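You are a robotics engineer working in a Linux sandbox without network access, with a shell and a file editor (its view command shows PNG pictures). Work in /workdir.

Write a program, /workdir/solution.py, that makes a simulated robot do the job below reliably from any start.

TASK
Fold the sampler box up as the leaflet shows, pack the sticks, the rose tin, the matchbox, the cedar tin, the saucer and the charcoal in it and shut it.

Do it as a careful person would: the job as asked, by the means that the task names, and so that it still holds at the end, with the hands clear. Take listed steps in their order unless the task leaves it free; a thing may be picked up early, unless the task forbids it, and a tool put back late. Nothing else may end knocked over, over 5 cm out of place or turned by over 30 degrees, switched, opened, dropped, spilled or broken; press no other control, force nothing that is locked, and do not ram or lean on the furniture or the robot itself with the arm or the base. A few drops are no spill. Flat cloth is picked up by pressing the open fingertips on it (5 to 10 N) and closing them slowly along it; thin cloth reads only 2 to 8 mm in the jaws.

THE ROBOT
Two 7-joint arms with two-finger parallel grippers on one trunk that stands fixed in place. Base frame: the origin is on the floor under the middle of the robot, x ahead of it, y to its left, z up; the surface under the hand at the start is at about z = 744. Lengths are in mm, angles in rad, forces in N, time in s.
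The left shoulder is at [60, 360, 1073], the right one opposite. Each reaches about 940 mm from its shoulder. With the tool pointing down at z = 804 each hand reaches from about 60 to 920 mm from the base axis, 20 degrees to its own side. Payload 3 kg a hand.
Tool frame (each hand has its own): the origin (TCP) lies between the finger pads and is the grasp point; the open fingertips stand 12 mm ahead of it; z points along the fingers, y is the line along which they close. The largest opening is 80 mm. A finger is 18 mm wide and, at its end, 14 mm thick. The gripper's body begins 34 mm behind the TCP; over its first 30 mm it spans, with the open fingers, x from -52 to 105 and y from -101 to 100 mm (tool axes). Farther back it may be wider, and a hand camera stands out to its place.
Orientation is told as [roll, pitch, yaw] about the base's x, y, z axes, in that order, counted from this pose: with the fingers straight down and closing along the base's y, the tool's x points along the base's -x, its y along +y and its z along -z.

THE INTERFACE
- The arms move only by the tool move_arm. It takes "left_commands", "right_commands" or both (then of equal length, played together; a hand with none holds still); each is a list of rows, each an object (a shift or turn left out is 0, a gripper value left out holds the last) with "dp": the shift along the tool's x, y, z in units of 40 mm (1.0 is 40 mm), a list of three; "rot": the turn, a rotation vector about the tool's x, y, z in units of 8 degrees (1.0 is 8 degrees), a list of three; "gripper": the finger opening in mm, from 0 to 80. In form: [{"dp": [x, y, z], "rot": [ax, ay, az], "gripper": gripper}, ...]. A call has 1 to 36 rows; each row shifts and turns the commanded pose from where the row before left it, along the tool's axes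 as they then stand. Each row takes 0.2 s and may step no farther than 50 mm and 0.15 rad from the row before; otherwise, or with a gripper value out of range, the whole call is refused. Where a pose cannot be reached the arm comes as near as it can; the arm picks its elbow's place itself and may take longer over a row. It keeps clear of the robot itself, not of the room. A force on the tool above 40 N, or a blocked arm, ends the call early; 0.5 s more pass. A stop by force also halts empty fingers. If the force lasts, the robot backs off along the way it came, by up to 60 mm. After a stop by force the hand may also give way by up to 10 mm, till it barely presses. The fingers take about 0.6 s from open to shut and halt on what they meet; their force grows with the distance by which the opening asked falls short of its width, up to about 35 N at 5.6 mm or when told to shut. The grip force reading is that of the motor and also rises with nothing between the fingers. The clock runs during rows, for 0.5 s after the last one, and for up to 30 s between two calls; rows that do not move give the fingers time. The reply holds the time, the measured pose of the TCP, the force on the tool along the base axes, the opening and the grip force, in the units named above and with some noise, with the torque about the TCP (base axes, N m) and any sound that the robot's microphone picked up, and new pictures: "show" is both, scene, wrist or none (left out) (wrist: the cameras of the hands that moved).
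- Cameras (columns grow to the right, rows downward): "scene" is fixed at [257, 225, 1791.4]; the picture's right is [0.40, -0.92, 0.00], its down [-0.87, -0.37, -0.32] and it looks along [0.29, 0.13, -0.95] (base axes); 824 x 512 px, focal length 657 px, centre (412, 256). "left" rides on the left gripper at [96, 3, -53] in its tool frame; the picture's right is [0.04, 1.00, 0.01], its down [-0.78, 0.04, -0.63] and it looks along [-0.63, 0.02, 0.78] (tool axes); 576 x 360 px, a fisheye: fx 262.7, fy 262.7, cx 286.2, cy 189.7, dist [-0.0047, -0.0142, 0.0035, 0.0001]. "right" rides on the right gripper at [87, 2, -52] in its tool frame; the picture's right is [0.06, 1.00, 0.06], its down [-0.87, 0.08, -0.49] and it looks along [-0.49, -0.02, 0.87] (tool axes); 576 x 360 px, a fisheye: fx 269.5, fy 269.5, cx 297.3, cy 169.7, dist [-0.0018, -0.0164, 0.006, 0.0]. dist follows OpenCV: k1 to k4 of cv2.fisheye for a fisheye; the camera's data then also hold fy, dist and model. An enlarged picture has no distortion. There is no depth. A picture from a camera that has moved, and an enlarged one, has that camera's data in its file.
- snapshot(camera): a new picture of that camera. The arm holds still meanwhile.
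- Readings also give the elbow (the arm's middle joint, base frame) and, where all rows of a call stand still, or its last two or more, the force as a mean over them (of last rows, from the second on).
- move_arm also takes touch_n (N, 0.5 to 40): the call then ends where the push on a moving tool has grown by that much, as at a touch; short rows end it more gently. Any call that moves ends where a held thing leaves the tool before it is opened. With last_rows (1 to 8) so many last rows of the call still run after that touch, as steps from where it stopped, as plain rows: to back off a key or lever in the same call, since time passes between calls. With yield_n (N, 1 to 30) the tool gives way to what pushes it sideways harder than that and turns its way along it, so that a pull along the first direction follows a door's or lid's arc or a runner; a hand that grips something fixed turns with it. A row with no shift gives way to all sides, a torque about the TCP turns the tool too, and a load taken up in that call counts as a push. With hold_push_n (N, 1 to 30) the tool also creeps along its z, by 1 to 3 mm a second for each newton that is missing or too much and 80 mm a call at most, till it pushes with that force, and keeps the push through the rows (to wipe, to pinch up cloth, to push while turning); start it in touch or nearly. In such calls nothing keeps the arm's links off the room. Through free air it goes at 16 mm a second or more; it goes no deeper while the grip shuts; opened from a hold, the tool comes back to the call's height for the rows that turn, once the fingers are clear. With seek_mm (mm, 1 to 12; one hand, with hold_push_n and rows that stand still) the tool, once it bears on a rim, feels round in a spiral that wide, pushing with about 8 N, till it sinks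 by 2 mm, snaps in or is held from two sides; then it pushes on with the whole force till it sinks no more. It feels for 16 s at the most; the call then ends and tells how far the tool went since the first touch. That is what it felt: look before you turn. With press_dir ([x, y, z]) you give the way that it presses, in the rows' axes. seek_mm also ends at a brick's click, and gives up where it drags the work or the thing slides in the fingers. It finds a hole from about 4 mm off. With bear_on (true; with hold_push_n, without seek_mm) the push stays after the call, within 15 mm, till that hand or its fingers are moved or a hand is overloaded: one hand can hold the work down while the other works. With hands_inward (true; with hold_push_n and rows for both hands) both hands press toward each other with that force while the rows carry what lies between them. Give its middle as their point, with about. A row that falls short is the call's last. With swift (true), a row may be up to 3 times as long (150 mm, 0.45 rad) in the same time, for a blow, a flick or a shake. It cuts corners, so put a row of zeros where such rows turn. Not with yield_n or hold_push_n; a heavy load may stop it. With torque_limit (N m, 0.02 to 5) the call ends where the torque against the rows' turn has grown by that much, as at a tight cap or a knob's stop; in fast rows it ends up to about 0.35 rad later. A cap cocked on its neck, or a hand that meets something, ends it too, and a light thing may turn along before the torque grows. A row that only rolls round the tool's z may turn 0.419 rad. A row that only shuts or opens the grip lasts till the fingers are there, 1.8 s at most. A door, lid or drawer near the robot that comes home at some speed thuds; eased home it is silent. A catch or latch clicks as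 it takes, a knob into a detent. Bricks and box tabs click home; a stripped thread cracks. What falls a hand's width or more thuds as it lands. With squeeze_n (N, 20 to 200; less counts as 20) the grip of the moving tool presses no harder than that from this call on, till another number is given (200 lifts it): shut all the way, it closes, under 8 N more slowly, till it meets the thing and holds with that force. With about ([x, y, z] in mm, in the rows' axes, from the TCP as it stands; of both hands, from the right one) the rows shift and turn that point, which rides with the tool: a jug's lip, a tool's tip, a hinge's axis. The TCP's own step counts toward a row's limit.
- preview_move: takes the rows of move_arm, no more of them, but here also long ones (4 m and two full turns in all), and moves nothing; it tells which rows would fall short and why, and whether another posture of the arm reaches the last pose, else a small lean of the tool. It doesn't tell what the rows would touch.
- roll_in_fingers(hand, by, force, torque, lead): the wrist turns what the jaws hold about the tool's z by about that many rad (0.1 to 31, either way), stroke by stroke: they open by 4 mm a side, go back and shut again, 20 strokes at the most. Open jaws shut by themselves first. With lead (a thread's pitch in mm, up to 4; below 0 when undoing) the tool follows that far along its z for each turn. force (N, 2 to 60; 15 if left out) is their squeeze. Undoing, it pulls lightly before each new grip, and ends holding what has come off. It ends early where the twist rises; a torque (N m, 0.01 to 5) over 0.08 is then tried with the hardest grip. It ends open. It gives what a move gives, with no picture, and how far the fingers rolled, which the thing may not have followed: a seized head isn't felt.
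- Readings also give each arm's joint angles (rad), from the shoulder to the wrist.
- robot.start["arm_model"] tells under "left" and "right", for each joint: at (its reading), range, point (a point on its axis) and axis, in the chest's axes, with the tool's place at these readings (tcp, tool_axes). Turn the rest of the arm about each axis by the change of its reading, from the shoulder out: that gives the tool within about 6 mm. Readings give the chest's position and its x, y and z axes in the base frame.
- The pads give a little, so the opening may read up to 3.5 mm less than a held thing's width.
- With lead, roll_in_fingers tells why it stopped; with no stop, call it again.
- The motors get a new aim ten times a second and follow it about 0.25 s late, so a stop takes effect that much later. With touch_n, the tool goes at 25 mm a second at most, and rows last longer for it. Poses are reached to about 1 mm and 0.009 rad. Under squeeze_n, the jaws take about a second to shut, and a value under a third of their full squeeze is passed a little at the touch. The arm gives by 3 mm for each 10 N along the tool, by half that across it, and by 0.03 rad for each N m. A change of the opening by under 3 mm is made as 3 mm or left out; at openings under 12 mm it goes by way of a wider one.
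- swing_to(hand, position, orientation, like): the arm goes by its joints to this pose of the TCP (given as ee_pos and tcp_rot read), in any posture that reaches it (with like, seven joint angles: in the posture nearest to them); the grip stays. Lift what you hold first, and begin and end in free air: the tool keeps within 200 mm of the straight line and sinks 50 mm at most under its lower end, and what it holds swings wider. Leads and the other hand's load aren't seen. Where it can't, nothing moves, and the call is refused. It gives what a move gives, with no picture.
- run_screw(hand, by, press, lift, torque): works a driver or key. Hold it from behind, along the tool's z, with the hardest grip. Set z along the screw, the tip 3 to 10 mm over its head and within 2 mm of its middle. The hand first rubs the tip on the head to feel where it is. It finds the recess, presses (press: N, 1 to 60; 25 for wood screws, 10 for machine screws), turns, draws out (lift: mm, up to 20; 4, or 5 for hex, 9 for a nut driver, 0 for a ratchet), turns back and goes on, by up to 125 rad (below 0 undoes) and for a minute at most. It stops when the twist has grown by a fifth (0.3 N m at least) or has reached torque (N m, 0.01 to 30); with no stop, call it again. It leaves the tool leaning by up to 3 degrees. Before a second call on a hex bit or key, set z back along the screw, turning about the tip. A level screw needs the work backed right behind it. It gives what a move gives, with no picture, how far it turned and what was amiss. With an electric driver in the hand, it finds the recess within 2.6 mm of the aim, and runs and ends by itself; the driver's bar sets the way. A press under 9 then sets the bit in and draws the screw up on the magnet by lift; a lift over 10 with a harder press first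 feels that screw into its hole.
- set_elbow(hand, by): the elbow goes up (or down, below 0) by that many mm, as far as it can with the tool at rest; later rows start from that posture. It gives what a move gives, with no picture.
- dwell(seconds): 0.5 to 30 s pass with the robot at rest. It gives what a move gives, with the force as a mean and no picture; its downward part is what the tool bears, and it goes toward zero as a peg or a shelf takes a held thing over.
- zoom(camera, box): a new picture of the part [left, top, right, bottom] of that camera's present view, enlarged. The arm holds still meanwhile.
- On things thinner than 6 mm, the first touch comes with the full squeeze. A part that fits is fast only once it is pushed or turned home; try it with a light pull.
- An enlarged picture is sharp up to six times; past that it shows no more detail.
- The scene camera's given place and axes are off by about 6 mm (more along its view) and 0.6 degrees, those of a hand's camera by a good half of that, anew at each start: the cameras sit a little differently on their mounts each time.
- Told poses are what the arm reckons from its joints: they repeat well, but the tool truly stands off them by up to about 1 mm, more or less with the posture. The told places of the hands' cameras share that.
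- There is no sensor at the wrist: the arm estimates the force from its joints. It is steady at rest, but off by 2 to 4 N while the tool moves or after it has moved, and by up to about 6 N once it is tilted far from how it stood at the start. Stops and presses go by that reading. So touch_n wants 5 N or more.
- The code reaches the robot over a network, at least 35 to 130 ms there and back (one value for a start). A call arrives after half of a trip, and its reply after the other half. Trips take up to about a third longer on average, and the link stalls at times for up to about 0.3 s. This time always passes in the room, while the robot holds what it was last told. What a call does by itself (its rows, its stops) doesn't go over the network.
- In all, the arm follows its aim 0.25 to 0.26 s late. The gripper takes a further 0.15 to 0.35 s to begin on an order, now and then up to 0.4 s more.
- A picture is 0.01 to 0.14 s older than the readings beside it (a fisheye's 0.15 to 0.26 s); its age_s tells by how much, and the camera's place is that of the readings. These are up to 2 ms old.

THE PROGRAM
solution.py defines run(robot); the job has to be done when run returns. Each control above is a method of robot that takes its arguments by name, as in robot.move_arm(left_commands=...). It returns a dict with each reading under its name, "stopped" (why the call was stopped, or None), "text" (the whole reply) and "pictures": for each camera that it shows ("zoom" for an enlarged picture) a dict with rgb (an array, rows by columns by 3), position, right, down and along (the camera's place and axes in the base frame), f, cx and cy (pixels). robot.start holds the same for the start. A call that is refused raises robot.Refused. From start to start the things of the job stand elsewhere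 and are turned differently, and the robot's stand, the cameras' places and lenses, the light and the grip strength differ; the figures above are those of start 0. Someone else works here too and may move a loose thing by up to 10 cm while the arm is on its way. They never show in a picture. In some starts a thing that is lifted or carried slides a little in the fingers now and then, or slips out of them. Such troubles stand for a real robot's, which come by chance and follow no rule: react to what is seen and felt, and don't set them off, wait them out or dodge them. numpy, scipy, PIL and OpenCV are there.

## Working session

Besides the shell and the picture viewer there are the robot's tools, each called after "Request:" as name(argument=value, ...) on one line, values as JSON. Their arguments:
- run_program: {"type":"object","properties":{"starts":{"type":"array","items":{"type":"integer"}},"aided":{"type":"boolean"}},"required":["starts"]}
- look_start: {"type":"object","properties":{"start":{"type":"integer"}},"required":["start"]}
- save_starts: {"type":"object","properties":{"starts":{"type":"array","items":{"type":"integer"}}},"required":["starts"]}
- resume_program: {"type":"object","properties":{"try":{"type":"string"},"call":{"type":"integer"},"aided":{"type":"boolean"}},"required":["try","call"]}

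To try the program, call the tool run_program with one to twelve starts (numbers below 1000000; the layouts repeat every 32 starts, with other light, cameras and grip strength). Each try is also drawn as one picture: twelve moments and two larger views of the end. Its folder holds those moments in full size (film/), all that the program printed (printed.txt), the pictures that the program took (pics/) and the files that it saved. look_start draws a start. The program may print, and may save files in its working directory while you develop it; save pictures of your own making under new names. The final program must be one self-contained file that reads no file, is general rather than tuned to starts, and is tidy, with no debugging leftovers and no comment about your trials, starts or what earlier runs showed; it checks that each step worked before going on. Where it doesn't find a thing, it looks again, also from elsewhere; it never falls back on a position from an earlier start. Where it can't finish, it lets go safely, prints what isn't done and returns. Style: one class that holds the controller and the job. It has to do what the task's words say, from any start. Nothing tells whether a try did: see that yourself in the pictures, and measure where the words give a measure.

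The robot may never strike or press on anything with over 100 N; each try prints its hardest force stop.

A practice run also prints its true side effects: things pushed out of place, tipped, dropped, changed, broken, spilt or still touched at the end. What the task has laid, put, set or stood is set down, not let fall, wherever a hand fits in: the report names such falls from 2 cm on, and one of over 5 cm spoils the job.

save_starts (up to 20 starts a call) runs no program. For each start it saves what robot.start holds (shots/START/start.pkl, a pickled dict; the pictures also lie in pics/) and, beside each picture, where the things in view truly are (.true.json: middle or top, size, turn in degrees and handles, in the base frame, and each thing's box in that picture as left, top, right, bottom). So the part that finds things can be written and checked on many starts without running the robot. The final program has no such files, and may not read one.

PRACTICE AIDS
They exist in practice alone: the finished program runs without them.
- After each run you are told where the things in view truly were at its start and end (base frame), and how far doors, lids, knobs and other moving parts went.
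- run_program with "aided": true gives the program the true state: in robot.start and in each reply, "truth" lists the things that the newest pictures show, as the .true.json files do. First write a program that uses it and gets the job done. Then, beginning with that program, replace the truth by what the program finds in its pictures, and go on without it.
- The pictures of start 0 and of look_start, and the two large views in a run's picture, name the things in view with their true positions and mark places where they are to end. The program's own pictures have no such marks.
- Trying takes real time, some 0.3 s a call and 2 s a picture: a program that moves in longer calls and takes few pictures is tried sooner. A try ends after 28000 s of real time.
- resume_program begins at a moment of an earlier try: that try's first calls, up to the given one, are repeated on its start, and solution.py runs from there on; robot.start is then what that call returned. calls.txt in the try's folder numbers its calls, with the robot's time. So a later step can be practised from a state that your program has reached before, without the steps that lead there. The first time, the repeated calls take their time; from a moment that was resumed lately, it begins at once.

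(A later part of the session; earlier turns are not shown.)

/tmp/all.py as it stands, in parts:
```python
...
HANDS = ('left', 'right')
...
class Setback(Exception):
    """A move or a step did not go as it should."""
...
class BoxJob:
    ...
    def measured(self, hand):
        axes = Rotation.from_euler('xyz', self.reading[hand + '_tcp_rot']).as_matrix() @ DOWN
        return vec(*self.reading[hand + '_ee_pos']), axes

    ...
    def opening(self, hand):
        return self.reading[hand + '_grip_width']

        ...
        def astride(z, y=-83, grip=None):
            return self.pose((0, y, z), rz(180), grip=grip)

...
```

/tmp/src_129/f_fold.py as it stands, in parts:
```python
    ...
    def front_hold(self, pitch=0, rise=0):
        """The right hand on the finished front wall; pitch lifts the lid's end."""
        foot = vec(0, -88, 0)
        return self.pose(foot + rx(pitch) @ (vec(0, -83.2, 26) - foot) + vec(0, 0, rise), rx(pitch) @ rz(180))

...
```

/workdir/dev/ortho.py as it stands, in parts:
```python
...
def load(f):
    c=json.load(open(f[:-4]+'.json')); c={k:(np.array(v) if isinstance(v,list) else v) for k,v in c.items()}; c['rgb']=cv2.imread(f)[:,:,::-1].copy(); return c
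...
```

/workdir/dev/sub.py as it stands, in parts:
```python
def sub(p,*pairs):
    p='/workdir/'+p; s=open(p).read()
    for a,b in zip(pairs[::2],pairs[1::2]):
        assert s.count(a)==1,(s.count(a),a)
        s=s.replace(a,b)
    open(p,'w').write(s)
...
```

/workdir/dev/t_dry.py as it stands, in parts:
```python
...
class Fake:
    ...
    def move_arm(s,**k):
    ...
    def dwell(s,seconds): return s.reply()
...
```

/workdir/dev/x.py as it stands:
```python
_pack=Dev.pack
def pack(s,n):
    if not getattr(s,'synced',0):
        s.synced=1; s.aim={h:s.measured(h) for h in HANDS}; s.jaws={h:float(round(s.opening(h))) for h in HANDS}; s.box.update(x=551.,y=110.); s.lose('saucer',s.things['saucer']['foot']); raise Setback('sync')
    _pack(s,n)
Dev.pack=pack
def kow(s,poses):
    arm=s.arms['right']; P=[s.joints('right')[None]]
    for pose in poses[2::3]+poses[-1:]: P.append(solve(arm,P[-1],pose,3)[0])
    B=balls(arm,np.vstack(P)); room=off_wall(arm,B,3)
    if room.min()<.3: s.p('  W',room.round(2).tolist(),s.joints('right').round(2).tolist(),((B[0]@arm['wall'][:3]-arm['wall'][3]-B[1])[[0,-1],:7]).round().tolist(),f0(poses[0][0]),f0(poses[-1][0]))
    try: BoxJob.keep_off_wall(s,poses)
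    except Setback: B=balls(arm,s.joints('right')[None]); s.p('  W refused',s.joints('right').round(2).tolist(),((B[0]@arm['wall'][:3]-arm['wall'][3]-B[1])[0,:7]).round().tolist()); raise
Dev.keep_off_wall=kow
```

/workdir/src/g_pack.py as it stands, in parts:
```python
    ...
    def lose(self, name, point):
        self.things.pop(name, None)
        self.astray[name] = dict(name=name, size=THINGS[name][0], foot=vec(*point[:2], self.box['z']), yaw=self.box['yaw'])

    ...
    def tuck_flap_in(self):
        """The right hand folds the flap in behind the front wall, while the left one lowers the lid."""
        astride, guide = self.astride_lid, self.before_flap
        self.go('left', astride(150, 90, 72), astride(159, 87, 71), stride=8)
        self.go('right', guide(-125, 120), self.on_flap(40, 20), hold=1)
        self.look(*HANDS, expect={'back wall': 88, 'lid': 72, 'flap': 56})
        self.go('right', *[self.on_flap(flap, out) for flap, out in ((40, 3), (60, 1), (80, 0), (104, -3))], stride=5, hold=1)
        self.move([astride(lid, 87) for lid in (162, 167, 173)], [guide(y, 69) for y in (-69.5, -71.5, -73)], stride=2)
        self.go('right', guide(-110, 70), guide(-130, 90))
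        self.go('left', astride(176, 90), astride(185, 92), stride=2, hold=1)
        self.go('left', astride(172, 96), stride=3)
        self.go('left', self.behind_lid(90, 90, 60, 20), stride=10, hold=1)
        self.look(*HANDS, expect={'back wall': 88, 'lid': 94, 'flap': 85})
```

```bash
cd /workdir && cat dev/t_dry.py; sed -n 290,441p src/f_fold.py
```

```text
# kinematic dry run of the job on all layouts
from load import *
import traceback,os
os.makedirs('/tmp/dry',exist_ok=True)
ED=pickle.load(open('/workdir/dev/edges.pkl','rb'))
class Fake:
    class Refused(Exception): pass
    def __init__(s,st):
        s.start=st; s.A={h:arm_of(st,h) for h in HANDS}; s.q={h:s.A[h]['at'][None].copy() for h in HANDS}; s.w={h:80 for h in HANDS}
        s.cmd={h:tuple(x[0] for x in forward(s.A[h],s.q[h])[:2]) for h in HANDS}; s.worst={}; s.tag=''; s.t=0
    def note(s,k,v):
        if v<s.worst.get((s.tag,k),1e9): s.worst[s.tag,k]=v
    def check(s):
        B={h:balls(s.A[h],s.q[h]) for h in HANDS}; s.note('clear',clearance(B['left'],B['right'])[0]-40)
        for h in HANDS:
            q=s.q[h][0]; s.note('lim'+h[0],(np.minimum(q-s.A[h]['range'][:,0],s.A[h]['range'][:,1]-q).min()-.1)*100)
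            _,_,pt,J=forward(s.A[h],s.q[h]); s.note('self'+h[0],clearance(B[h],(pt[:,1:2]+vec(60,-60)[:,None]*J[:,None,3:,1],vec(66,66)))[0]-28); s.note('wall',off_wall(s.A[h],B[h])[0]*30+10); p,R=s.cmd[h]; C=np.array([(x,y,z) for x,y,z in ((30,100,-34),(-30,100,-34),(30,-100,-34),(-30,-100,-34),(-52,0,-36),(112,0,-48),(0,100,-100),(0,-100,-100))])@R.T+p
            X=(C-s.e[0])@rz(s.e[1])[:,0]; Y=(C-s.e[0])@rz(s.e[1])[:,1]; Z=C[:,2]-s.e[0][2]
            s.note('leaf'+h[0],np.where((Y>s.leaf-4)&(Z<270),(316+.65*Z-X)*.84-5,99).min()); s.note('plat'+h[0],np.hypot(np.maximum(C[:,0]-165,0),np.maximum(C[:,2]-740,0)).min()-10)
    def reply(s,stopped=None):
        r=dict(stopped=stopped,text='')
        for h in HANDS:
            p,R=(x[0] for x in forward(s.A[h],s.q[h])[:2])
            r.update({h+'_ee_pos':p,h+'_tcp_rot':Rotation.from_matrix(R@DOWN).as_euler('xyz'),h+'_wrist_force':(0,0,0),h+'_grip_width':s.w[h],h+'_joint angles':s.q[h][0]})
        return r
    def move_arm(s,**k):
        rows={h:k[h+'_commands'] for h in HANDS if h+'_commands' in k}; s.t+=.6
        for rr in zip(*rows.values()):
            s.t+=.2
            for h,r in zip(rows,rr):
                p,R=s.cmd[h]; s.cmd[h]=(p+R@vec(*r['dp'])*40,R@rotation(np.radians(vec(*r['rot'])*8))); s.w[h]=r['gripper']
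                q,m=solve(s.A[h],s.q[h],s.cmd[h],3); s.note('jump'+h[0],(.6-abs(q-s.q[h]).max())*100); s.q[h]=q
            s.check()
        return s.reply()
    def swing_to(s,hand,position,orientation,like):
        Q=s.q[hand]+np.linspace(0,1,21)[:,None]*(like-s.q[hand]); P,R=forward(s.A[hand],Q)[:2]; pts=(P[:,None]+np.vstack([BODY_POINTS,[(0,54,12),(0,-54,12)]])@R.transpose(0,2,1)).reshape(-1,3)
        if hasattr(s,'W'): s.note('SWING'+hand[0],least_gap(pts,s.W)-10); s.note('SINK'+hand[0],pts[:,2].min()-s.e[0][2]-75)
        s.q[hand]=np.array([like]); s.cmd[hand]=(vec(*position),Rotation.from_euler('xyz',orientation).as_matrix()@DOWN); s.check(); s.t+=2; return s.reply()
    def set_elbow(s,hand,by):
        s.note('elbow',s.worst.get((s.tag,'elbow'),0)-1); A=s.A[hand]; z=lambda q:forward(A,q)[2][0,3,2]; z0=z(s.q[hand])
        for _ in range(60):
            q=s.q[hand]; n=np.linalg.svd(forward(A,q)[3][0])[2][-1]*.03; q2=max([solve(A,q+k*n,s.cmd[hand],2)[0] for k in (1,-1)],key=z)
            if z(q2)<z(q)+.01 or z(q)>z0+by: break
            s.q[hand]=q2
        return s.reply()
    def dwell(s,seconds): return s.reply()
_gp=good_postures; _cf=comfort; LAST={}
def comfort(arm,joints,other):
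    _,_,pt,J=forward(arm,joints); e=pt[:,3]-arm['point'][0]
    LAST['t'].append(np.array([np.minimum(joints-arm['range'][:,0],arm['range'][:,1]-joints).min(1),np.linalg.svd(J,compute_uv=False)[:,-1],clearance(balls(arm,joints),other) if other else 99+0*e[:,0],off_wall(arm,balls(arm,joints))*30+20,e[:,2],LAST['m'][:len(e)]*-1 if len(LAST['m'])==len(e) else 0*e[:,0]])); LAST['q']=joints
    c=_cf(arm,joints,other); LAST['c'].append(c+100*LAST['t'][-1][5]); return c
_so=solve
def solve(*a): r=_so(*a); LAST['m']=r[1]; return r
def good_postures(arm,now,poses,*a):
    LAST.update(t=[],c=[]); r=_gp(arm,now,poses,*a)
    if not r and a and os.environ.get('V'):
        if not LAST['t']: print('   no IK, spare',[round(spare_reach(arm,p)) for p in poses])
        else: c=np.array(LAST['c']); k=c.min(0).argmax(); print('   lim,sv,clear,wall,ez,miss',np.array(LAST['t'])[:,:,k].min(0).round(3).tolist(),'at',c[:,k].argmin(),'of',len(c),LAST['q'][k],[round(spare_reach(arm,p)) for p in poses])
    return r
fit_thing=lambda c,t,**k:(1,t)
import load; load.fit_thing=fit_thing; load.comfort=comfort; load.solve=solve; load.good_postures=good_postures
class Dry(BoxJob):
    def spot_things(s,names):
        s.park('left'); mid=(s.leaflet-TABLE_END+s.station-150)/2; [s.look_down(s.table_point(d,mid+a,290),y) for d,a,y in ((260, 0, 0), (130, 30, 90), (300, 0, 150), (130, 200, 90))[:int(os.environ.get('NV',1))]]; s.things.update({k:s.kept[k] for k in names})
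    def look_at(s,h,seen): s.notes.append(h[0].upper()*(h=='left')+seen['name'][:2]); return seen
    def slide_in_hand(s,*a): return np.zeros(3)
    def thing_camera(s,*a): return None
    def view(s,*a): return None
    def cameras(s,v): return v
    def tilted_point(s,*a,**k): return 135.5,50,25
    def close_on(s,h,name,*a,**k): s.grip(h,0); s.holds[h]=name,0,0
    def touch(s,h,pose,force=8,stride=4): s.go(h,pose,stride=stride); s.clicks+=2*(force>25); return stride<2
    def reach_for(s,thing,places,upright):
        s.eases=[]; r=super().reach_for(thing,places,upright)
        if not r and os.environ.get('V'): g=s.grasps(thing,upright); print('   ',thing['name'],upright,s.on_table(thing['foot']).round()-(0,s.leaflet,0),len(places),len(g),[(a[0][0],*a[1:3]) for a in g[:6]],np.round(s.eases[:12],2).tolist())
        return r
    eases=[]
    def ease(s,*a): s.eases.append(super().ease(*a)); return s.eases[-1]
    def require(s,*a): pass
    def best_place(s,t):
        b=super().best_place(t); d=s.on_table(vec(b['x'],b['y'],0))[0]; k=b['yaw']-s.edge[1]; n='%.0f'%d+'>'*int(s.on_table(vec(b['x'],b['y'],0))[1]<s.station-5)+('/%.0f'%k if abs(k)>1 else '')
        s.notes.append('.' if n==getattr(s,'ln',0) else n); s.ln=n; return b
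    def look(s,*h,expect=None,**k): s.box.update(expect or {}); return 1
def dry(n):
    st,T=shot(n); f=Fake(st); j=Dry(f); j.box=truebox(T); j.edge=f.e=(ED[n][0]+7*rz(ED[n][1])[:,0],ED[n][1]); o=[]; j.notes=[]
    j.things={k:dict(name=k,size=THINGS[k][0],yaw=T[k]['yaw'],foot=vec(*T[k]['centre'][:2],j.box['z'])) for k in THINGS}; j.edge[0][2]=j.box['z']
    j.leaflet=f.leaf=find_leaflet([mkview(st['pictures'][c],c,j.box) for c in HANDS],j.edge); j.arms['right']['wall'],=j.walls()[1]; f.A=j.arms; f.W=j.walls(0); j.station=j.on_table(j.to_base((0,0,0)))[1]; j.shift_station(50,WORK_SPACE+FREED)
    for h,y,sg in (('left',200,-1),('right',-130,1)): j.travel(h,j.within_reach(h,j.pose((0,y,100),rz(sg*90))))
    go=False
    for f.tag,step in list(j.steps().items())[1:]:
        if j.things: j.kept=dict(j.things)
        if os.environ.get('FROM') and not go:
            if f.tag!=os.environ['FROM']: continue
            go=True; a,b=pickle.load(open('/tmp/dry/%d %s'%(n,f.tag),'rb')); j.__dict__.update(a); f.__dict__.update(b); j.notes=[]; f.worst={}
        pickle.dump(({k:v for k,v in j.__dict__.items() if k!='robot'},{k:v for k,v in f.__dict__.items() if k!='start'}),open('/tmp/dry/%d %s'%(n,f.tag),'wb'))
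        if f.tag==os.environ.get('TO'): break
        if f.tag.startswith(os.environ.get('SKIP','#')): continue
        try: step()
        except Setback as e: o.append('FAIL %s %s %s'%(f.tag,e,[x.lineno for x in traceback.extract_tb(e.__traceback__)[1:3]])); break
    return '%d %.0fs '%(n,f.t)+' '.join([','.join(j.notes).replace(',.','.')]+o+['%s:%s%.0f'%(a[-9:],b,v) for (a,b),v in f.worst.items() if v<0])
if __name__=='__main__':
    from multiprocessing import Pool
    for l in Pool(2).imap(dry,[int(a) for a in sys.argv[1:]] or range(32)): print(l,flush=True)
    def lock_front_wall(self):
        """Squeezes the doubled wall together and presses it down, so that its tabs click into their slots.

        The tabs scrape over the floor, which takes several squeezes.
        """
        def astride(z, y=-83, grip=None):
            return self.pose((0, y, z), rz(180), grip=grip)

        def squeeze():
            for _ in range(20):
                if self.grip('right', 0, hold=0) < 10.5:
                    return
                self.grip('right', self.opening('right') + 8, hold=0)
            raise Setback('the inner wall does not go down')

        self.holds['right'] = 'front wall', self.aim['right'][0][2], 3 * CARD
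        for force, stride in ((33, 0.8), (38, 1.2), (38, 2.5)):
            self.go('right', astride(18, -81), stride=3)
            squeeze()
            self.look(*HANDS, expect={'wall top': 71, 'inner wall': 108})
            self.grip('right', 15, hold=0)
            self.go('right', astride(12), stride=3)
            squeeze()
            self.touch('right', astride(-14), force - 2, stride)
            self.grip('right', 13, hold=0)
            self.touch('right', astride(-18), force if self.clicks < 2 else 22, stride)
            self.go('right', astride(14), astride(14, grip=30 if self.clicks >= 2 else 15), stride=3, hold=2)
            if self.clicks >= 2:
                break
        else:
            raise Setback('the tabs do not take')
        self.holds['right'], self.loose = None, [name for name in HINGES if name not in LOCKED]
        self.go('right', astride(80), hold=1)
        self.look(*HANDS, expect=dict.fromkeys(LOCKED, 90))
        self.leeway = round(FREED - self.shift_station(FREED, WORK_SPACE))

    def fold_back_ears(self):
        for name, sign in (('near back ear', -1), ('far back ear', 1)):
            if self.box[name] < 83:
                self.shift_tray(lambda: [('left', self.ear_stroke('left', sign))])
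                self.sweep_ear('left', self.ear_stroke('left', sign))
                self.look('left', expect={name: 90})
                self.require(name, 83)

    def shift_tray(self, tasks):
        """Slides the tray to a place that suits the tasks, and holds it down there."""
        def holds():
            return [self.front_hold(), self.front_hold(10)]

        goal = self.best_place(lambda: tasks() + [('right', holds())])
        self.pinch('right', 'front wall', 3 * CARD, self.front_hold(), *self.as_if(goal, holds))
        self.go('right', self.front_hold(), stride=3)
        ahead = self.shifted('left', (0, max(self.to_box(vec(goal['x'], goal['y'], 0))[1], 0), 0))
        self.box = goal
        self.move([ahead], [self.front_hold()], stride=10, twist=2)
        self.go('right', self.front_hold(rise=-5), stride=3, hold=1)
        self.look(*HANDS)

    def raise_back_wall(self):
        """Stands the back wall and the lid up to crease them, then lays the lid back on the table."""
        def lifter(y, z, lean=35):
            return self.pose((0, y, z), rx(-lean) @ rz(-90), (-9, 0, -6), 0)

        def on_arc(angle):
            return lifter(86.5 + 250 * cos(angle), 1.5 + 250 * sin(angle))

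        def stroke():
            return [lifter(365, 120), lifter(365, 62), on_arc(45), on_arc(92), lifter(74, 246, 48), lifter(101, 70, 44), lifter(330, 120),
                    self.pose((0, 330, 0), rz(-90)), self.pose((0, 147, 0), rz(-90))]

        self.shift_tray(lambda: [('left', stroke())])
        self.travel('left', *stroke())
        self.go('right', self.front_hold(10))
        self.go('left', lifter(365, 62), lifter(328, 62), stride=10)
        self.move([on_arc(16)], [self.front_hold(rise=-2)], twist=3.5)
        self.go('left', *[on_arc(angle) for angle in (25, 35, 45, 55, 65, 75, 85, 92)], stride=25)
        self.go('left', lifter(74, 246, 48), lifter(88, 170, 48), lifter(101, 70, 44), stride=15, hold=1)
        self.look(*HANDS, expect={'back wall': 88, 'lid': 14})
        self.require('back wall', 70)
        self.go('left', lifter(200, 90, 44), lifter(320, 130), self.pose((0, 300, 250), rz(-90)), stride=25)
        self.go('left', self.within_reach('left', self.pose((-30, 200, 270), rz(-20), grip=80)), hold=2)
        self.look(*HANDS, expect={'back wall': 36, 'lid': 12})

    def lay_lid_flat(self):
        def presser(share, along=195):
            wall, lid = share * self.box['back wall'], share * (self.box['back wall'] + self.box['lid'])
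            point = (0, 86.5 + 49 * cos(wall) + along * cos(lid), 3 + 49 * sin(wall) + along * sin(lid))
            return self.pose(point, rz(-90), (9, 0, TIP), 60)

        def stroke():
            return [presser(share) for share in np.linspace(1.15, 0.04, 10)]

        if not self.holds['right']:
            self.shift_tray(lambda: [('left', stroke())])
        arc = stroke()
        self.travel('left', *arc, presser(0, 10), height=250)
        self.go('left', *arc, stride=15)
        self.go('left', presser(0), stride=1.5, hold=1)
        self.go('left', *arc[:2:-1], hold=1)
        self.look(*HANDS, expect={'back wall': 15, 'lid': -3})
        self.go('left', self.pose((0, 160, 120), rx(-10) @ rz(-90)), self.pose((0, 145, 25), rx(-10) @ rz(-90)), stride=25)
        self.go('left', self.pose((0, 147, 0), rx(-10) @ rz(-90)), stride=1.5, hold=2)
        self.go('left', self.pose((0, 240, 130), rz(-90)), hold=1)
        self.look('left', expect={'back wall': 4, 'lid': 3})
        self.require('back wall', -15, 15)

    def stand_up(self, name, right_over):
        """Hooks a wing or the flap up with one finger while the other holds the lid down.

        Creased right over, it springs back to upright; else it is left leaning outward.
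        """
        _, hinge, outward, _ = PANELS[name]
        hinge, outward = vec(hinge[0], hinge[1] or 228, 0), vec(*outward, 0)
        yaw = 0 if name == 'flap' else -90
        sign = round(outward @ rz(yaw)[:, 1])

        def fork(out, z, lean, opening=80, finger=-1):
            return self.pose(hinge + out * outward + vec(0, 0, z), turn(np.cross((0, 0, 1), outward), lean) @ rz(yaw),
                             (0, finger * sign * opening / 2, TIP), opening)

        def stroke():
            return [fork(-40, 110, 0), fork(-24, 100, 14), fork(-24, 70, 18), fork(-52, 35, 18), fork(-55, 3, -25, 36), fork(-25, 0, 3, 36, 1),
                    fork(8, 35, 0, 36, 1), fork(-10, 120, 0, 36, 1)]

        self.shift_tray(lambda: [('left', stroke())])
        self.travel('left', *stroke())
        position, axes = panel_frames(self.box)['lid']
        height = self.to_box(position + axes @ (hinge + 40 * outward))[2]
        self.move([fork(-24, 100, 14)], [self.front_hold(float(np.clip(8 - height / 6, 0, 8)))], hold=1)
        self.go('left', fork(-24, 70, 18), fork(-24, 35, 18), stride=20)
        self.go('left', fork(-52, 35, 18), stride=6)
        self.go('right', self.front_hold(rise=-8), stride=3)
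        self.go('left', fork(-52, 20, 9), fork(-53, 4, 0), fork(-54, -1, -8), stride=4, hold=1)
        closing = ((68, -15), (57, -22), (46, -25), (36, -25)) if right_over else ((68, -13), (56, -19), (48, -23))
        for opening, lean in closing:
            self.go('left', fork(-55 if right_over else -53, -3 - 14 * sin(lean), lean, opening), stride=2, twist=2)
        if right_over:
            self.go('left', fork(-56, 3, -15, 36), fork(-59, 3, -5, 36), stride=3, twist=4)
            self.go('left', fork(-25, -1, 3, 36, 1), stride=1, twist=1.2, hold=2)
            self.go('left', fork(-20, 20, 0, 36, 1), fork(8, 35, 0, 36, 1), fork(8, 70, 0, 36, 1), stroke()[-1], stride=20, hold=1)
        else:
            self.go('left', fork(-53, 4, -8), fork(-53, 120, 0), stride=20, hold=1)
        self.look('left', expect={name: 90 if right_over else 56, 'back wall': 2, 'lid': 3})
        self.require(name, 84 if right_over else 40)

    def set_for_packing(self):
        self.shift_tray(self.shutting_strokes)
        self.go('right', self.front_hold(), stride=3)
        self.release('right')
        self.go('right', self.front_hold(rise=90), hold=1)
        self.look(*HANDS)
        self.things.clear()
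```

```bash
cd /workdir && sed -n 214,240p runs/129_start563/calls.txt | tr '\n' ';'; echo; sed -n 294,312p runs/129_start563/calls.txt | tr '\n' ';'; echo; grep -n "def front_hold" -A6 src/*.py; grep -n "def best_place" -A32 src/*.py; sed -n 199,206p runs/114_start435/log.txt; sed -n 256,264p runs/114_start435/log.txt; cat dev/probe.py
```

```text
214 357.3 s move_arm;215 360.1 s move_arm;216 360.2 s snapshot;217 360.4 s snapshot;218 363.2 s swing_to;219 368.4 s move_arm;220 370.2 s move_arm;221 372.4 s move_arm;222 372.5 s snapshot;223 372.7 s snapshot;224 375.8 s move_arm;225 380.2 s move_arm;226 381.9 s move_arm;227 382.0 s snapshot;228 383.3 s move_arm;229 384.1 s move_arm;230 385.2 s move_arm;231 386.8 s dwell;232 388.6 s move_arm;233 390.1 s move_arm;234 391.9 s move_arm;235 393.3 s move_arm;236 394.2 s swing_to;237 395.4 s move_arm;238 396.9 s move_arm;239 399.6 s swing_to;240 401.0 s move_arm;
294 478.1 s move_arm;295 479.7 s move_arm;296 481.1 s move_arm;297 483.3 s move_arm;298 484.7 s move_arm;299 486.3 s move_arm;300 487.5 s move_arm;301 489.9 s move_arm;302 490.1 s snapshot;303 491.9 s move_arm;304 492.7 s move_arm;305 493.8 s move_arm;306 495.4 s dwell;307 497.2 s move_arm;308 498.6 s move_arm;309 500.4 s move_arm;310 501.8 s move_arm;311 504.3 s swing_to;312 505.5 s move_arm;
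src/f_fold.py:17:    def front_hold(self, pitch=0, rise=0):
src/f_fold.py-18-        """The right hand on the finished front wall; pitch lifts the lid's end."""
src/f_fold.py-19-        foot = vec(0, -88, 0)
src/f_fold.py-20-        return self.pose(foot + rx(pitch) @ (vec(0, -83.2, 26) - foot) + vec(0, 0, rise), rx(pitch) @ rz(180))
src/f_fold.py-21-
src/f_fold.py-22-    def tilting(self):
src/f_fold.py-23-        return [self.near_hold(70), self.near_hold(66, 6, 4), self.near_hold(76)]
src/f_fold.py:35:    def best_place(self, tasks):
src/f_fold.py-36-        """Where the box should lie for the arms to follow tasks(), a list of hands with their poses."""
src/f_fold.py-37-        best = 0, None
src/f_fold.py-38-        depths = sorted((55, 75, 95, 120, 145, 170, 200), key=lambda depth: abs(depth - 95) + 2 * abs(depth - self.from_edge()))
src/f_fold.py-39-        for skew, aside, depth in product((0, -8, -16, -24), sorted({0, self.leeway}), depths):
src/f_fold.py-40-            box, enough = self.work_place(depth, aside, skew), 0.25 if skew or aside else 0.6
src/f_fold.py-41-            if best[0] < enough and self.on_table(edges_at(box)[0])[:, 0].max() < LEAFLET_FOOT - 15:
src/f_fold.py-42-                best = best_of(best, (min(self.ease(hand, poses) for hand, poses in self.as_if(box, tasks)), box))
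src/f_fold.py-43-        if best[1] is None:
src/f_fold.py-44-            raise Setback('there is no place for the box that both arms reach')
src/f_fold.py-45-        return best[1]
src/f_fold.py-46-
src/f_fold.py-47-    def overhang_place(self):
src/f_fold.py-48-        """The nearest place, by drawing only, at which the near side stands out over the table's edge."""
src/f_fold.py-49-        front, rear = self.from_edge((0, -167, 0)), self.from_edge((0, 320, 0))
src/f_fold.py-50-        share = (167 - 20) / 487
src/f_fold.py-51-        skew = self.box['yaw'] - self.edge[1]
src/f_fold.py-52-        for _ in range(3):
src/f_fold.py-53-            goal = (116 - 9 * abs(math.tan(math.radians(skew)))) * cos(skew)
src/f_fold.py-54-            if self.from_edge((0, -20, 0)) < goal + 3:
src/f_fold.py-55-                return None
src/f_fold.py-56-            if front < goal:
src/f_fold.py-57-                ends = front, front + (goal - front) / share
src/f_fold.py-58-            else:
src/f_fold.py-59-                ends = (goal - share * min(rear, goal)) / (1 - share), min(rear, goal)
src/f_fold.py-60-            skew = math.degrees(math.asin((ends[0] - ends[1]) / 487))
src/f_fold.py-61-        yaw = self.edge[1] + skew
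src/f_fold.py-62-        x, y, _ = self.to_base((0, -167, 0)) + rz(self.edge[1])[:, 0] * (ends[0] - front) + 167 * rz(yaw)[:, 1]
src/f_fold.py-63-        return dict(x=x, y=y, yaw=yaw)
src/f_fold.py-64-
src/f_fold.py-65-    def draw_to_edge(self):
src/f_fold.py-66-        """Draws the blank by its two ends till a finger can get under the near side."""
src/f_fold.py-67-        def pusher(hand, gap, z, lean):
== fold_far_wing MARK 237 559s
    m #238 shift_tray:7 r[-0 -83 26] F[1 -2 -1] w9.6 c282
    m #239 shift_tray:10 l[0 241 131] F[1 -2 -0] w59.9 r[-0 -83 26] F[-0 -2 -1] w9.6 c284
    m #240 shift_tray:11 r[-0 -83 24] F[-2 -3 7] w9.6 c284
  L #242 shift_tray:12 0.87 mv[-1 0 -0] err[-0.5 0.6 -0.8] y0.1 NWg=3?
    m #243 withdraw:3 l[-1 241 148] F[1 -0 -1] w59.9 r[1 -83 24] F[-2 -4 11] w9.6 c287
    m #244 travel l[82 228 148] F[0 -1 1] w59.9 [-0.9 1.0 1.4 2.1 -1.1 1.2 -0.6] [301 516 1229]
    m #245 stand_up:22 l[97 228 90] F[1 0 1] w79.9 r[-0 -87 27] F[-2 -1 -2] w9.6 c259
== set_box_ready MARK 297 691s
    m #298 shift_tray:7 r[0 -83 26] F[-1 -1 -1] w9.6 c284
    m #299 shift_tray:10 l[-1 287 120] F[1 -1 1] w79.9 r[-0 -83 26] F[-0 -2 -1] w9.6 c283
    m #300 shift_tray:11 r[0 -83 22] F[0 -3 3] w9.6 c284
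  L #302 shift_tray:12 0.96 mv[-1 0 -0] err[-0.0 0.8 -0.8] y-0.0
    m #303 set_for_packin:2 r[0 -83 26] F[-1 -2 -2] w9.6 c284
    m #304 set_for_packin:3 r[0 -83 26] F[-1 -2 -2] w34.4 c283
    m #305 set_for_packin:4 r[-0 -83 115] F[-0 -2 -1] w34.4 c277
  L #307 set_for_packin:5 0.90 mv[-1 -1 0] err[-0.8 0.4 -0.8] y-0.1
def run(robot):
    s=robot.start
    print([l for l in s['text'].split('\n') if not l.startswith(('left','chest'))])
    r=robot.snapshot(camera='right')
    print([(t['name'],t['centre'],t['yaw'],t['tilt']) for t in r.get('truth',[]) if not t['name'].startswith('sampler box ') and 'leaf' not in t['name']])
    robot.snapshot(camera='scene'); robot.snapshot(camera='left')
```

```bash
cd /workdir && cat > solution.py <<'E'
def run(robot):
    def P(t,s): print(t,s['right_ee_pos'],s['right_wrist_force'],s['right_grip_width'],s['right_joint angles'],s['right_elbow'],s['stopped'])
    P('start',robot.start)
    r=robot.move_arm(right_commands=[dict(dp=[0,0,2.5/40])]*2+[dict()]); P('press',r)
    r=robot.dwell(seconds=1); P('dwell',r)
    robot.snapshot(camera='scene'); robot.snapshot(camera='right')
E
```

```text
(no output)
```

```bash
cd /workdir && cat solution.py
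```

```text
def run(robot):
    def P(t,s): print(t,s['right_ee_pos'],s['right_wrist_force'],s['right_grip_width'],s['right_joint angles'],s['right_elbow'],s['stopped'])
    P('start',robot.start)
    r=robot.move_arm(right_commands=[dict(dp=[0,0,2.5/40])]*2+[dict()]); P('press',r)
    r=robot.dwell(seconds=1); P('dwell',r)
    robot.snapshot(camera='scene'); robot.snapshot(camera='right')
```

Request:
resume_program(try="129_start563", call=229)

```text
start 563: the program ran to its end; ended at 387 s after 4 calls; force stops 1, the hardest at 40 N; side effects: sampler front is still touched; sampler inner is still touched; picture: runs/132_start563/film.png
truly, at the start (base frame, mm): sampler box middle [532.0, -71.0, 739.0], turned -15.0 degrees; sticks middle [502.0, -562.0, 748.0], turned -30.0 degrees; sampler box inside top [532.0, -69.0, 741.0], turned -15.0 degrees; rose tin middle [621.0, -539.0, 749.0], turned 9.0 degrees; matchbox middle [434.0, -312.0, 746.0], turned 71.0 degrees; cedar tin middle [674.0, -407.0, 749.0], turned 176.0 degrees; saucer middle [564.0, -415.0, 746.0], turned -179.0 degrees; charcoal middle [598.0, -336.0, 748.0], turned -97.0 degrees; box leaflet middle [798.0, -91.0, 870.0], turned -97.0 degrees; sampler box right back ear middle [668.0, 7.0, 739.0], turned to 0.0 degrees (shut 90.0, open 0.0); sampler box right side middle [639.0, -100.0, 739.0], turned to 0.0 degrees (shut 90.0, open 0.0); sampler box back wall middle [561.0, 37.0, 739.0], turned to -0.0 degrees (shut 90.0, open 0.0); sampler box right lid wing middle [687.0, 115.0, 739.0], turned to 0.0 degrees (shut 90.0, open 0.0); sampler box lid middle [589.0, 139.0, 739.0], turned to 0.0 degrees (shut 90.0, open 0.0); sampler box left back ear middle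 [454.0, 66.0, 739.0], turned to 0.0 degrees (shut 90.0, open 0.0); sampler box right front ear middle [609.0, -208.0, 739.0], turned to -0.0 degrees (shut 90.0, open 0.0)
truly, at the end (base frame, mm): sampler box middle [472.0, -113.0, 739.0], turned -5.0 degrees; sampler box inside top [472.0, -111.0, 741.0], turned -5.0 degrees; rose tin middle [621.0, -539.0, 749.0], turned 9.0 degrees; matchbox middle [500.0, -335.0, 746.0], turned -5.0 degrees; cedar tin middle [674.0, -407.0, 749.0], turned 176.0 degrees; saucer middle [564.0, -415.0, 746.0], turned -179.0 degrees; charcoal middle [598.0, -336.0, 748.0], turned -97.0 degrees; sampler box inner wall middle [465.0, -193.0, 764.0], turned to 90.5 degrees (shut 90.0, open 0.0); sampler box front wall middle [464.0, -199.0, 764.0], turned to 89.5 degrees (shut 90.0, open 0.0); sampler box wall top middle [465.0, -196.0, 788.0], turned to 90.0 degrees (shut 90.0, open 0.0); sampler box right front ear middle [522.0, -201.0, 764.0], turned to 89.6 degrees (shut 90.0, open 0.0); sampler box left front ear middle [407.0, -191.0, 764.0], turned to 89.6 degrees (shut 90.0, open 0.0); sampler box right side middle [559.0, -121.0, 764.0], turned to 89.2 degrees (shut 90.0, open 0.0); sampler box left side middle [386.0, -105.0, 764.0], turned to 89.2 degrees (shut 90.0, open 0.0); sampler box lid middle [491.0, 103.0, 751.0], turned to 4.2 degrees (shut 90.0, open 0.0); sampler box lid flap middle [500.0, 203.0, 763.0], turned to 0.1 degrees (shut 90.0, open 0.0)
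truly, parts that move: sampler box right back ear turns from 90 (shut) to 0 (open) degrees: 0 at the start, -0.7 to 89.9 on the way, 89.8 at the end; sampler box right side turns from 90 (shut) to 0 (open) degrees: 0 at the start, 0 to 134.8 on the way, 89.2 at the end; sampler box back wall turns from 90 (shut) to 0 (open) degrees: -0 at the start, -2.6 to 86.5 on the way, 0 at the end; sampler box right lid wing turns from 90 (shut) to 0 (open) degrees: 0 at the start, 0 to 0.1 on the way, 0.1 at the end; sampler box lid turns from 90 (shut) to 0 (open) degrees: 0 at the start, -0.7 to 26.3 on the way, 4.2 at the end; sampler box left back ear turns from 90 (shut) to 0 (open) degrees: 0 at the start, 0 to 90.3 on the way, 90.1 at the end; sampler box right front ear turns from 90 (shut) to 0 (open) degrees: -0 at the start, -0.7 to 93.3 on the way, 89.6 at the end; sampler box left lid wing turns from 90 (shut) to 0 (open) degrees: 0 at the start, 0 to 0 on the way, 0 at the end
start [466.0, -196.3, 775.7] [-3.1, -0.4, 0.4] 9.6 [-0.714, 0.654, 0.911, 2.468, -1.171, 0.548, -1.859] [277.9, -463.1, 1292.9] None
press [466.0, -196.3, 774.7] [-2.9, 1.0, 0.0] 9.6 [-0.71, 0.656, 0.906, 2.468, -1.178, 0.541, -1.855] [279.0, -463.1, 1292.0] stopped in row 3 (right hand): the force on the tool passed its limit at 40 N (the readings are from after the stop); the commanded pose is now the measured one
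dwell [465.9, -196.3, 774.8] [-2.8, 0.8, 0.1] 9.6 [-0.71, 0.656, 0.906, 2.468, -1.178, 0.541, -1.855] [279.0, -463.1, 1292.0] None
```

```bash
cd /workdir && cat > solution.py <<'E'
def run(robot):
    def P(t,s): print(t,s['right_ee_pos'],s['right_wrist_force'],s['right_grip_width'],s['right_finger_force'],(s['stopped'] or '')[:40])
    P('start',robot.start)
    for step,n in ((1,5),(1,8),(1.67,3),(1.6,5)):
        P('press %s'%step,robot.move_arm(right_commands=[dict(dp=[0,0,step/40])]*n+[dict()]))
        r=robot.dwell(seconds=1); P('dwell',r)
        P('back',robot.move_arm(right_commands=[dict(dp=[0,0,-step/40])]*n+[dict()]))
E
```

```text
(no output)
```

Request:
resume_program(try="129_start563", call=229)

```text
start 563: the program ran to its end; ended at 405 s after 12 calls; force stops 0; side effects: sampler front is still touched; sampler inner is still touched; picture: runs/133_start563/film.png
truly, at the start (base frame, mm): sampler box middle [532.0, -71.0, 739.0], turned -15.0 degrees; sticks middle [502.0, -562.0, 748.0], turned -30.0 degrees; sampler box inside top [532.0, -69.0, 741.0], turned -15.0 degrees; rose tin middle [621.0, -539.0, 749.0], turned 9.0 degrees; matchbox middle [434.0, -312.0, 746.0], turned 71.0 degrees; cedar tin middle [674.0, -407.0, 749.0], turned 176.0 degrees; saucer middle [564.0, -415.0, 746.0], turned -179.0 degrees; charcoal middle [598.0, -336.0, 748.0], turned -97.0 degrees; box leaflet middle [798.0, -91.0, 870.0], turned -97.0 degrees; sampler box right back ear middle [668.0, 7.0, 739.0], turned to 0.0 degrees (shut 90.0, open 0.0); sampler box right side middle [639.0, -100.0, 739.0], turned to 0.0 degrees (shut 90.0, open 0.0); sampler box back wall middle [561.0, 37.0, 739.0], turned to -0.0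 degrees (shut 90.0, open 0.0); sampler box right lid wing middle [687.0, 115.0, 739.0], turned to 0.0 degrees (shut 90.0, open 0.0); sampler box lid middle [589.0, 139.0, 739.0], turned to 0.0 degrees (shut 90.0, open 0.0); sampler box left back ear middle [454.0, 66.0, 739.0], turned to 0.0 degrees (shut 90.0, open 0.0); sampler box right front ear middle [609.0, -208.0, 739.0], turned to -0.0 degrees (shut 90.0, open 0.0)
truly, at the end (base frame, mm): sampler box middle [472.0, -114.0, 740.0], turned -5.0 degrees; sticks middle [502.0, -562.0, 748.0], turned -30.0 degrees; sampler box inside top [472.0, -112.0, 742.0], turned -5.0 degrees; rose tin middle [621.0, -539.0, 749.0], turned 9.0 degrees; matchbox middle [500.0, -335.0, 746.0], turned -5.0 degrees; cedar tin middle [674.0, -407.0, 749.0], turned 176.0 degrees; saucer middle [564.0, -415.0, 746.0], turned -179.0 degrees; charcoal middle [598.0, -336.0, 748.0], turned -97.0 degrees; sampler box inner wall middle [465.0, -193.0, 766.0], turned to 90.4 degrees (shut 90.0, open 0.0); sampler box front wall middle [464.0, -200.0, 766.0], turned to 89.5 degrees (shut 90.0, open 0.0); sampler box wall top middle [464.0, -196.0, 790.0], turned to 90.1 degrees (shut 90.0, open 0.0); sampler box right front ear middle [522.0, -201.0, 766.0], turned to 89.6 degrees (shut 90.0, open 0.0); sampler box left front ear middle [407.0, -191.0, 766.0], turned to 89.6 degrees (shut 90.0, open 0.0); sampler box right side middle [558.0, -121.0, 765.0], turned to 89.2 degrees (shut 90.0, open 0.0); sampler box left side middle [385.0, -106.0, 765.0], turned to 89.2 degrees (shut 90.0, open 0.0); sampler box lid middle [491.0, 102.0, 750.0], turned to 4.2 degrees (shut 90.0, open 0.0)
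truly, parts that move: sampler box right back ear turns from 90 (shut) to 0 (open) degrees: 0 at the start, 0 to 0 on the way, 0 at the end; sampler box right side turns from 90 (shut) to 0 (open) degrees: 0 at the start, 0 to 89.2 on the way, 89.2 at the end; sampler box back wall turns from 90 (shut) to 0 (open) degrees: -0 at the start, -0 to -0 on the way, -0 at the end; sampler box right lid wing turns from 90 (shut) to 0 (open) degrees: 0 at the start, 0 to 0 on the way, 0 at the end; sampler box lid turns from 90 (shut) to 0 (open) degrees: 0 at the start, 0 to 4.2 on the way, 4.2 at the end; sampler box left back ear turns from 90 (shut) to 0 (open) degrees: 0 at the start, 0 to 0 on the way, 0 at the end; sampler box right front ear turns from 90 (shut) to 0 (open) degrees: -0 at the start, -0 to 89.6 on the way, 89.6 at the end; sampler box inner wall turns from 90 (shut) to 0 (open) degrees: 90.6 at the start, 90.4 to 90.6 on the way, 90.4 at the end
start [466.0, -196.3, 775.7] [-3.1, -0.4, 0.4] 9.6 42.8 
press 1 [466.2, -196.2, 774.6] [-4.7, 0.0, 9.3] 9.6 42.8 
dwell [466.2, -196.2, 774.6] [-4.7, -1.0, 11.4] 9.6 42.7 
back [465.8, -196.6, 775.7] [-2.4, 0.6, -1.3] 9.6 42.5 
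press 1 [466.0, -196.3, 774.5] [-7.6, -1.6, 17.7] 9.6 43.0 
dwell [466.0, -196.3, 774.5] [-7.6, -1.9, 19.1] 9.6 43.5 
back [466.1, -196.6, 775.7] [-2.9, 1.4, 0.9] 9.6 42.6 
press 1.67 [466.0, -196.5, 774.4] [-4.1, 1.6, 8.7] 9.6 42.6 
dwell [466.1, -196.5, 774.4] [-5.4, 1.3, 8.5] 9.6 42.9 
back [465.5, -196.8, 775.5] [-4.8, 0.0, 0.4] 9.6 42.8 
press 1.6 [465.9, -196.4, 774.1] [-5.8, -3.2, 19.0] 9.6 43.5 
dwell [465.9, -196.3, 773.9] [-5.6, -2.3, 15.7] 9.6 42.6 
back [465.7, -196.6, 776.2] [-2.0, 1.1, 0.2] 9.6 43.0
```

```bash
cd /workdir && dev/py <<'E'
from sub import *
sub('src/f_fold.py',"self.front_hold(rise=-5), stride=3, hold=1","self.front_hold(rise=-5), stride=1.5, hold=1",
 "self.front_hold(rise=-8), stride=3)","self.front_hold(rise=-8), stride=1.5)")
E
cat runs/127_start531/printed.txt | cut -c1-150; grep -n dwell runs/127_start531/calls.txt | tail -4; tail -75 runs/127_start531/calls.txt | awk '{printf "%s %s %s;",$1,$2,$4}'; grep -n "stride=[0-9.]*" src/f_fold.py | grep -i "hold\b\|press" | head -0
```

```text
clear space: the matchbox is not between the fingers
shut the lid: stopped in row 4 (left hand): the force on the tool passed its limit at 46 N (the readings are from after the stop); the commanded pose 
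16:16 26.9 s dwell
21:21 34.3 s dwell
46:46 84.6 s dwell
463:463 723.8 s dwell
429 675.8 move_arm;430 675.8 snapshot;431 677.4 move_arm;432 677.5 snapshot;433 680.9 move_arm;434 680.9 snapshot;435 682.3 move_arm;436 684.3 move_arm;437 685.3 move_arm;438 686.8 move_arm;439 688.4 move_arm;440 689.5 move_arm;441 690.7 move_arm;442 690.8 snapshot;443 691.0 snapshot;444 692.3 move_arm;445 695.7 swing_to;446 696.9 move_arm;447 699.4 swing_to;448 701.2 move_arm;449 701.2 snapshot;450 701.3 snapshot;451 702.9 move_arm;452 704.7 move_arm;453 706.7 move_arm;454 708.0 move_arm;455 711.8 move_arm;456 715.6 move_arm;457 716.8 move_arm;458 716.8 snapshot;459 716.9 snapshot;460 718.9 move_arm;461 720.9 move_arm;462 722.3 move_arm;463 723.8 dwell;464 725.6 move_arm;465 727.4 move_arm;466 728.9 move_arm;467 731.6 swing_to;468 733.4 move_arm;469 738.2 swing_to;470 739.6 move_arm;471 739.6 snapshot;472 739.7 snapshot;473 747.6 swing_to;474 751.4 swing_to;475 752.6 move_arm;476 755.2 swing_to;477 757.2 move_arm;478 757.2 snapshot;479 757.3 snapshot;480 759.2 move_arm;481 761.0 move_arm;482 763.3 move_arm;483 768.3 move_arm;484 768.4 snapshot;485 768.5 snapshot;486 770.5 move_arm;487 771.7 move_arm;488 772.9 move_arm;489 774.1 move_arm;490 774.2 snapshot;491 774.2 snapshot;492 778.3 move_arm;493 780.9 move_arm;494 781.9 move_arm;495 783.8 move_arm;496 786.0 move_arm;497 788.4 move_arm;498 788.5 snapshot;499 788.6 snapshot;500 790.3 move_arm;501 794.2 swing_to;502 795.5 move_arm;503 800.5 swing_to;
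```

```bash
cd /workdir && dev/py <<'E'
from sub import *
sub('src/g_pack.py',"astride(150, 90, 72), astride(159, 87, 71), stride=8)","astride(150, 90, 72), astride(159, 87, 71), stride=4)")
E
STOP=clear_space dev/build
```

```text
(no output)
```

Request:
run_program(starts=[563], aided=true)

```text
start 563: the program ran to its end; ended at 46 s after 27 calls; force stops 0; side effects: none; picture: runs/134_start563/film.png
truly, at the start (base frame, mm): sampler box middle [532.0, -71.0, 739.0], turned -15.0 degrees; sticks middle [502.0, -562.0, 748.0], turned -30.0 degrees; sampler box inside top [532.0, -69.0, 741.0], turned -15.0 degrees; rose tin middle [621.0, -539.0, 749.0], turned 9.0 degrees; matchbox middle [434.0, -312.0, 746.0], turned 71.0 degrees; cedar tin middle [674.0, -407.0, 749.0], turned 176.0 degrees; saucer middle [564.0, -415.0, 746.0], turned -179.0 degrees; charcoal middle [598.0, -336.0, 748.0], turned -97.0 degrees; box leaflet middle [798.0, -91.0, 870.0], turned -97.0 degrees; sampler box right back ear middle [668.0, 7.0, 739.0], turned to 0.0 degrees (shut 90.0, open 0.0); sampler box right side middle [639.0, -100.0, 739.0], turned to 0.0 degrees (shut 90.0, open 0.0); sampler box back wall middle [561.0, 37.0, 739.0], turned to -0.0 degrees (shut 90.0, open 0.0); sampler box right lid wing middle [687.0, 115.0, 739.0], turned to 0.0 degrees (shut 90.0, open 0.0); sampler box lid middle [589.0, 139.0, 739.0], turned to 0.0 degrees (shut 90.0, open 0.0); sampler box left back ear middle [454.0, 66.0, 739.0], turned to 0.0 degrees (shut 90.0, open 0.0); sampler box right front ear middle [609.0, -208.0, 739.0], turned to -0.0 degrees (shut 90.0, open 0.0)
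truly, at the end (base frame, mm): sampler box middle [531.0, -71.0, 739.0], turned -15.0 degrees; sticks middle [502.0, -562.0, 748.0], turned -30.0 degrees; sampler box inside top [532.0, -69.0, 741.0], turned -15.0 degrees; rose tin middle [621.0, -539.0, 749.0], turned 9.0 degrees; matchbox middle [434.0, -312.0, 746.0], turned 71.0 degrees; cedar tin middle [674.0, -407.0, 749.0], turned 176.0 degrees; saucer middle [564.0, -415.0, 746.0], turned -179.0 degrees; charcoal middle [598.0, -336.0, 748.0], turned -97.0 degrees; sampler box lid middle [589.0, 139.0, 739.0], turned to 0.0 degrees (shut 90.0, open 0.0); sampler box wall top middle [495.0, -205.0, 739.0], turned to -0.0 degrees (shut 90.0, open 0.0); sampler box front wall middle [502.0, -178.0, 739.0], turned to 0.0 degrees (shut 90.0, open 0.0); sampler box inner wall middle [487.0, -231.0, 739.0], turned to -0.0 degrees (shut 90.0, open 0.0); sampler box right lid wing middle [687.0, 115.0, 739.0], turned to 0.0 degrees (shut 90.0, open 0.0); sampler box back wall middle [561.0, 37.0, 739.0], turned to -0.0 degrees (shut 90.0, open 0.0); sampler box right front ear middle [609.0, -209.0, 739.0], turned to 0.0 degrees (shut 90.0, open 0.0); sampler box left front ear middle [395.0, -150.0, 739.0], turned to 0.0 degrees (shut 90.0, open 0.0)
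truly, parts that move: sampler box right back ear turns from 90 (shut) to 0 (open) degrees: 0 at the start, 0 to 0 on the way, 0 at the end; sampler box right side turns from 90 (shut) to 0 (open) degrees: 0 at the start, 0 to 0 on the way, 0 at the end; sampler box back wall turns from 90 (shut) to 0 (open) degrees: -0 at the start, -0 to -0 on the way, -0 at the end; sampler box right lid wing turns from 90 (shut) to 0 (open) degrees: 0 at the start, 0 to 0 on the way, 0 at the end; sampler box lid turns from 90 (shut) to 0 (open) degrees: 0 at the start, 0 to 0 on the way, 0 at the end; sampler box left back ear turns from 90 (shut) to 0 (open) degrees: 0 at the start, 0 to 0 on the way, 0 at the end; sampler box right front ear turns from 90 (shut) to 0 (open) degrees: -0 at the start, -0 to -0 on the way, 0 at the end; sampler box left lid wing turns from 90 (shut) to 0 (open) degrees: 0 at the start, 0 to 0 on the way, 0 at the end
```

```bash
cd /workdir && python3 - <<'E'
import pickle
a=pickle.loads(pickle.load(open('runs/134_start563/states.pkl','rb'))[27])['job']
keep={k:a[k] for k in ('arms','errors','palettes','edge','leaflet')}
open('dev/x.py','w').write('''
KEEP=%r
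_pack=Dev.pack
def pack(s,n):
    if not getattr(s,'synced',0):
        s.synced=1; k=pickle.loads(KEEP); s.station+=k['leaflet']-s.leaflet; s.__dict__.update(k); s.robot.arms=s.arms
        s.aim={h:s.measured(h) for h in HANDS}; s.jaws={h:float(round(s.opening(h))) for h in HANDS}; s.box.update(x=475.,y=-115.,z=%f); s.lose('charcoal',(558,-251)); raise Setback('sync')
    _pack(s,n)
Dev.pack=pack
'''%(pickle.dumps(keep),a['box']['z']))
E
X=dev/x.py dev/build 114_start435 486
```

```text
(no output)
```

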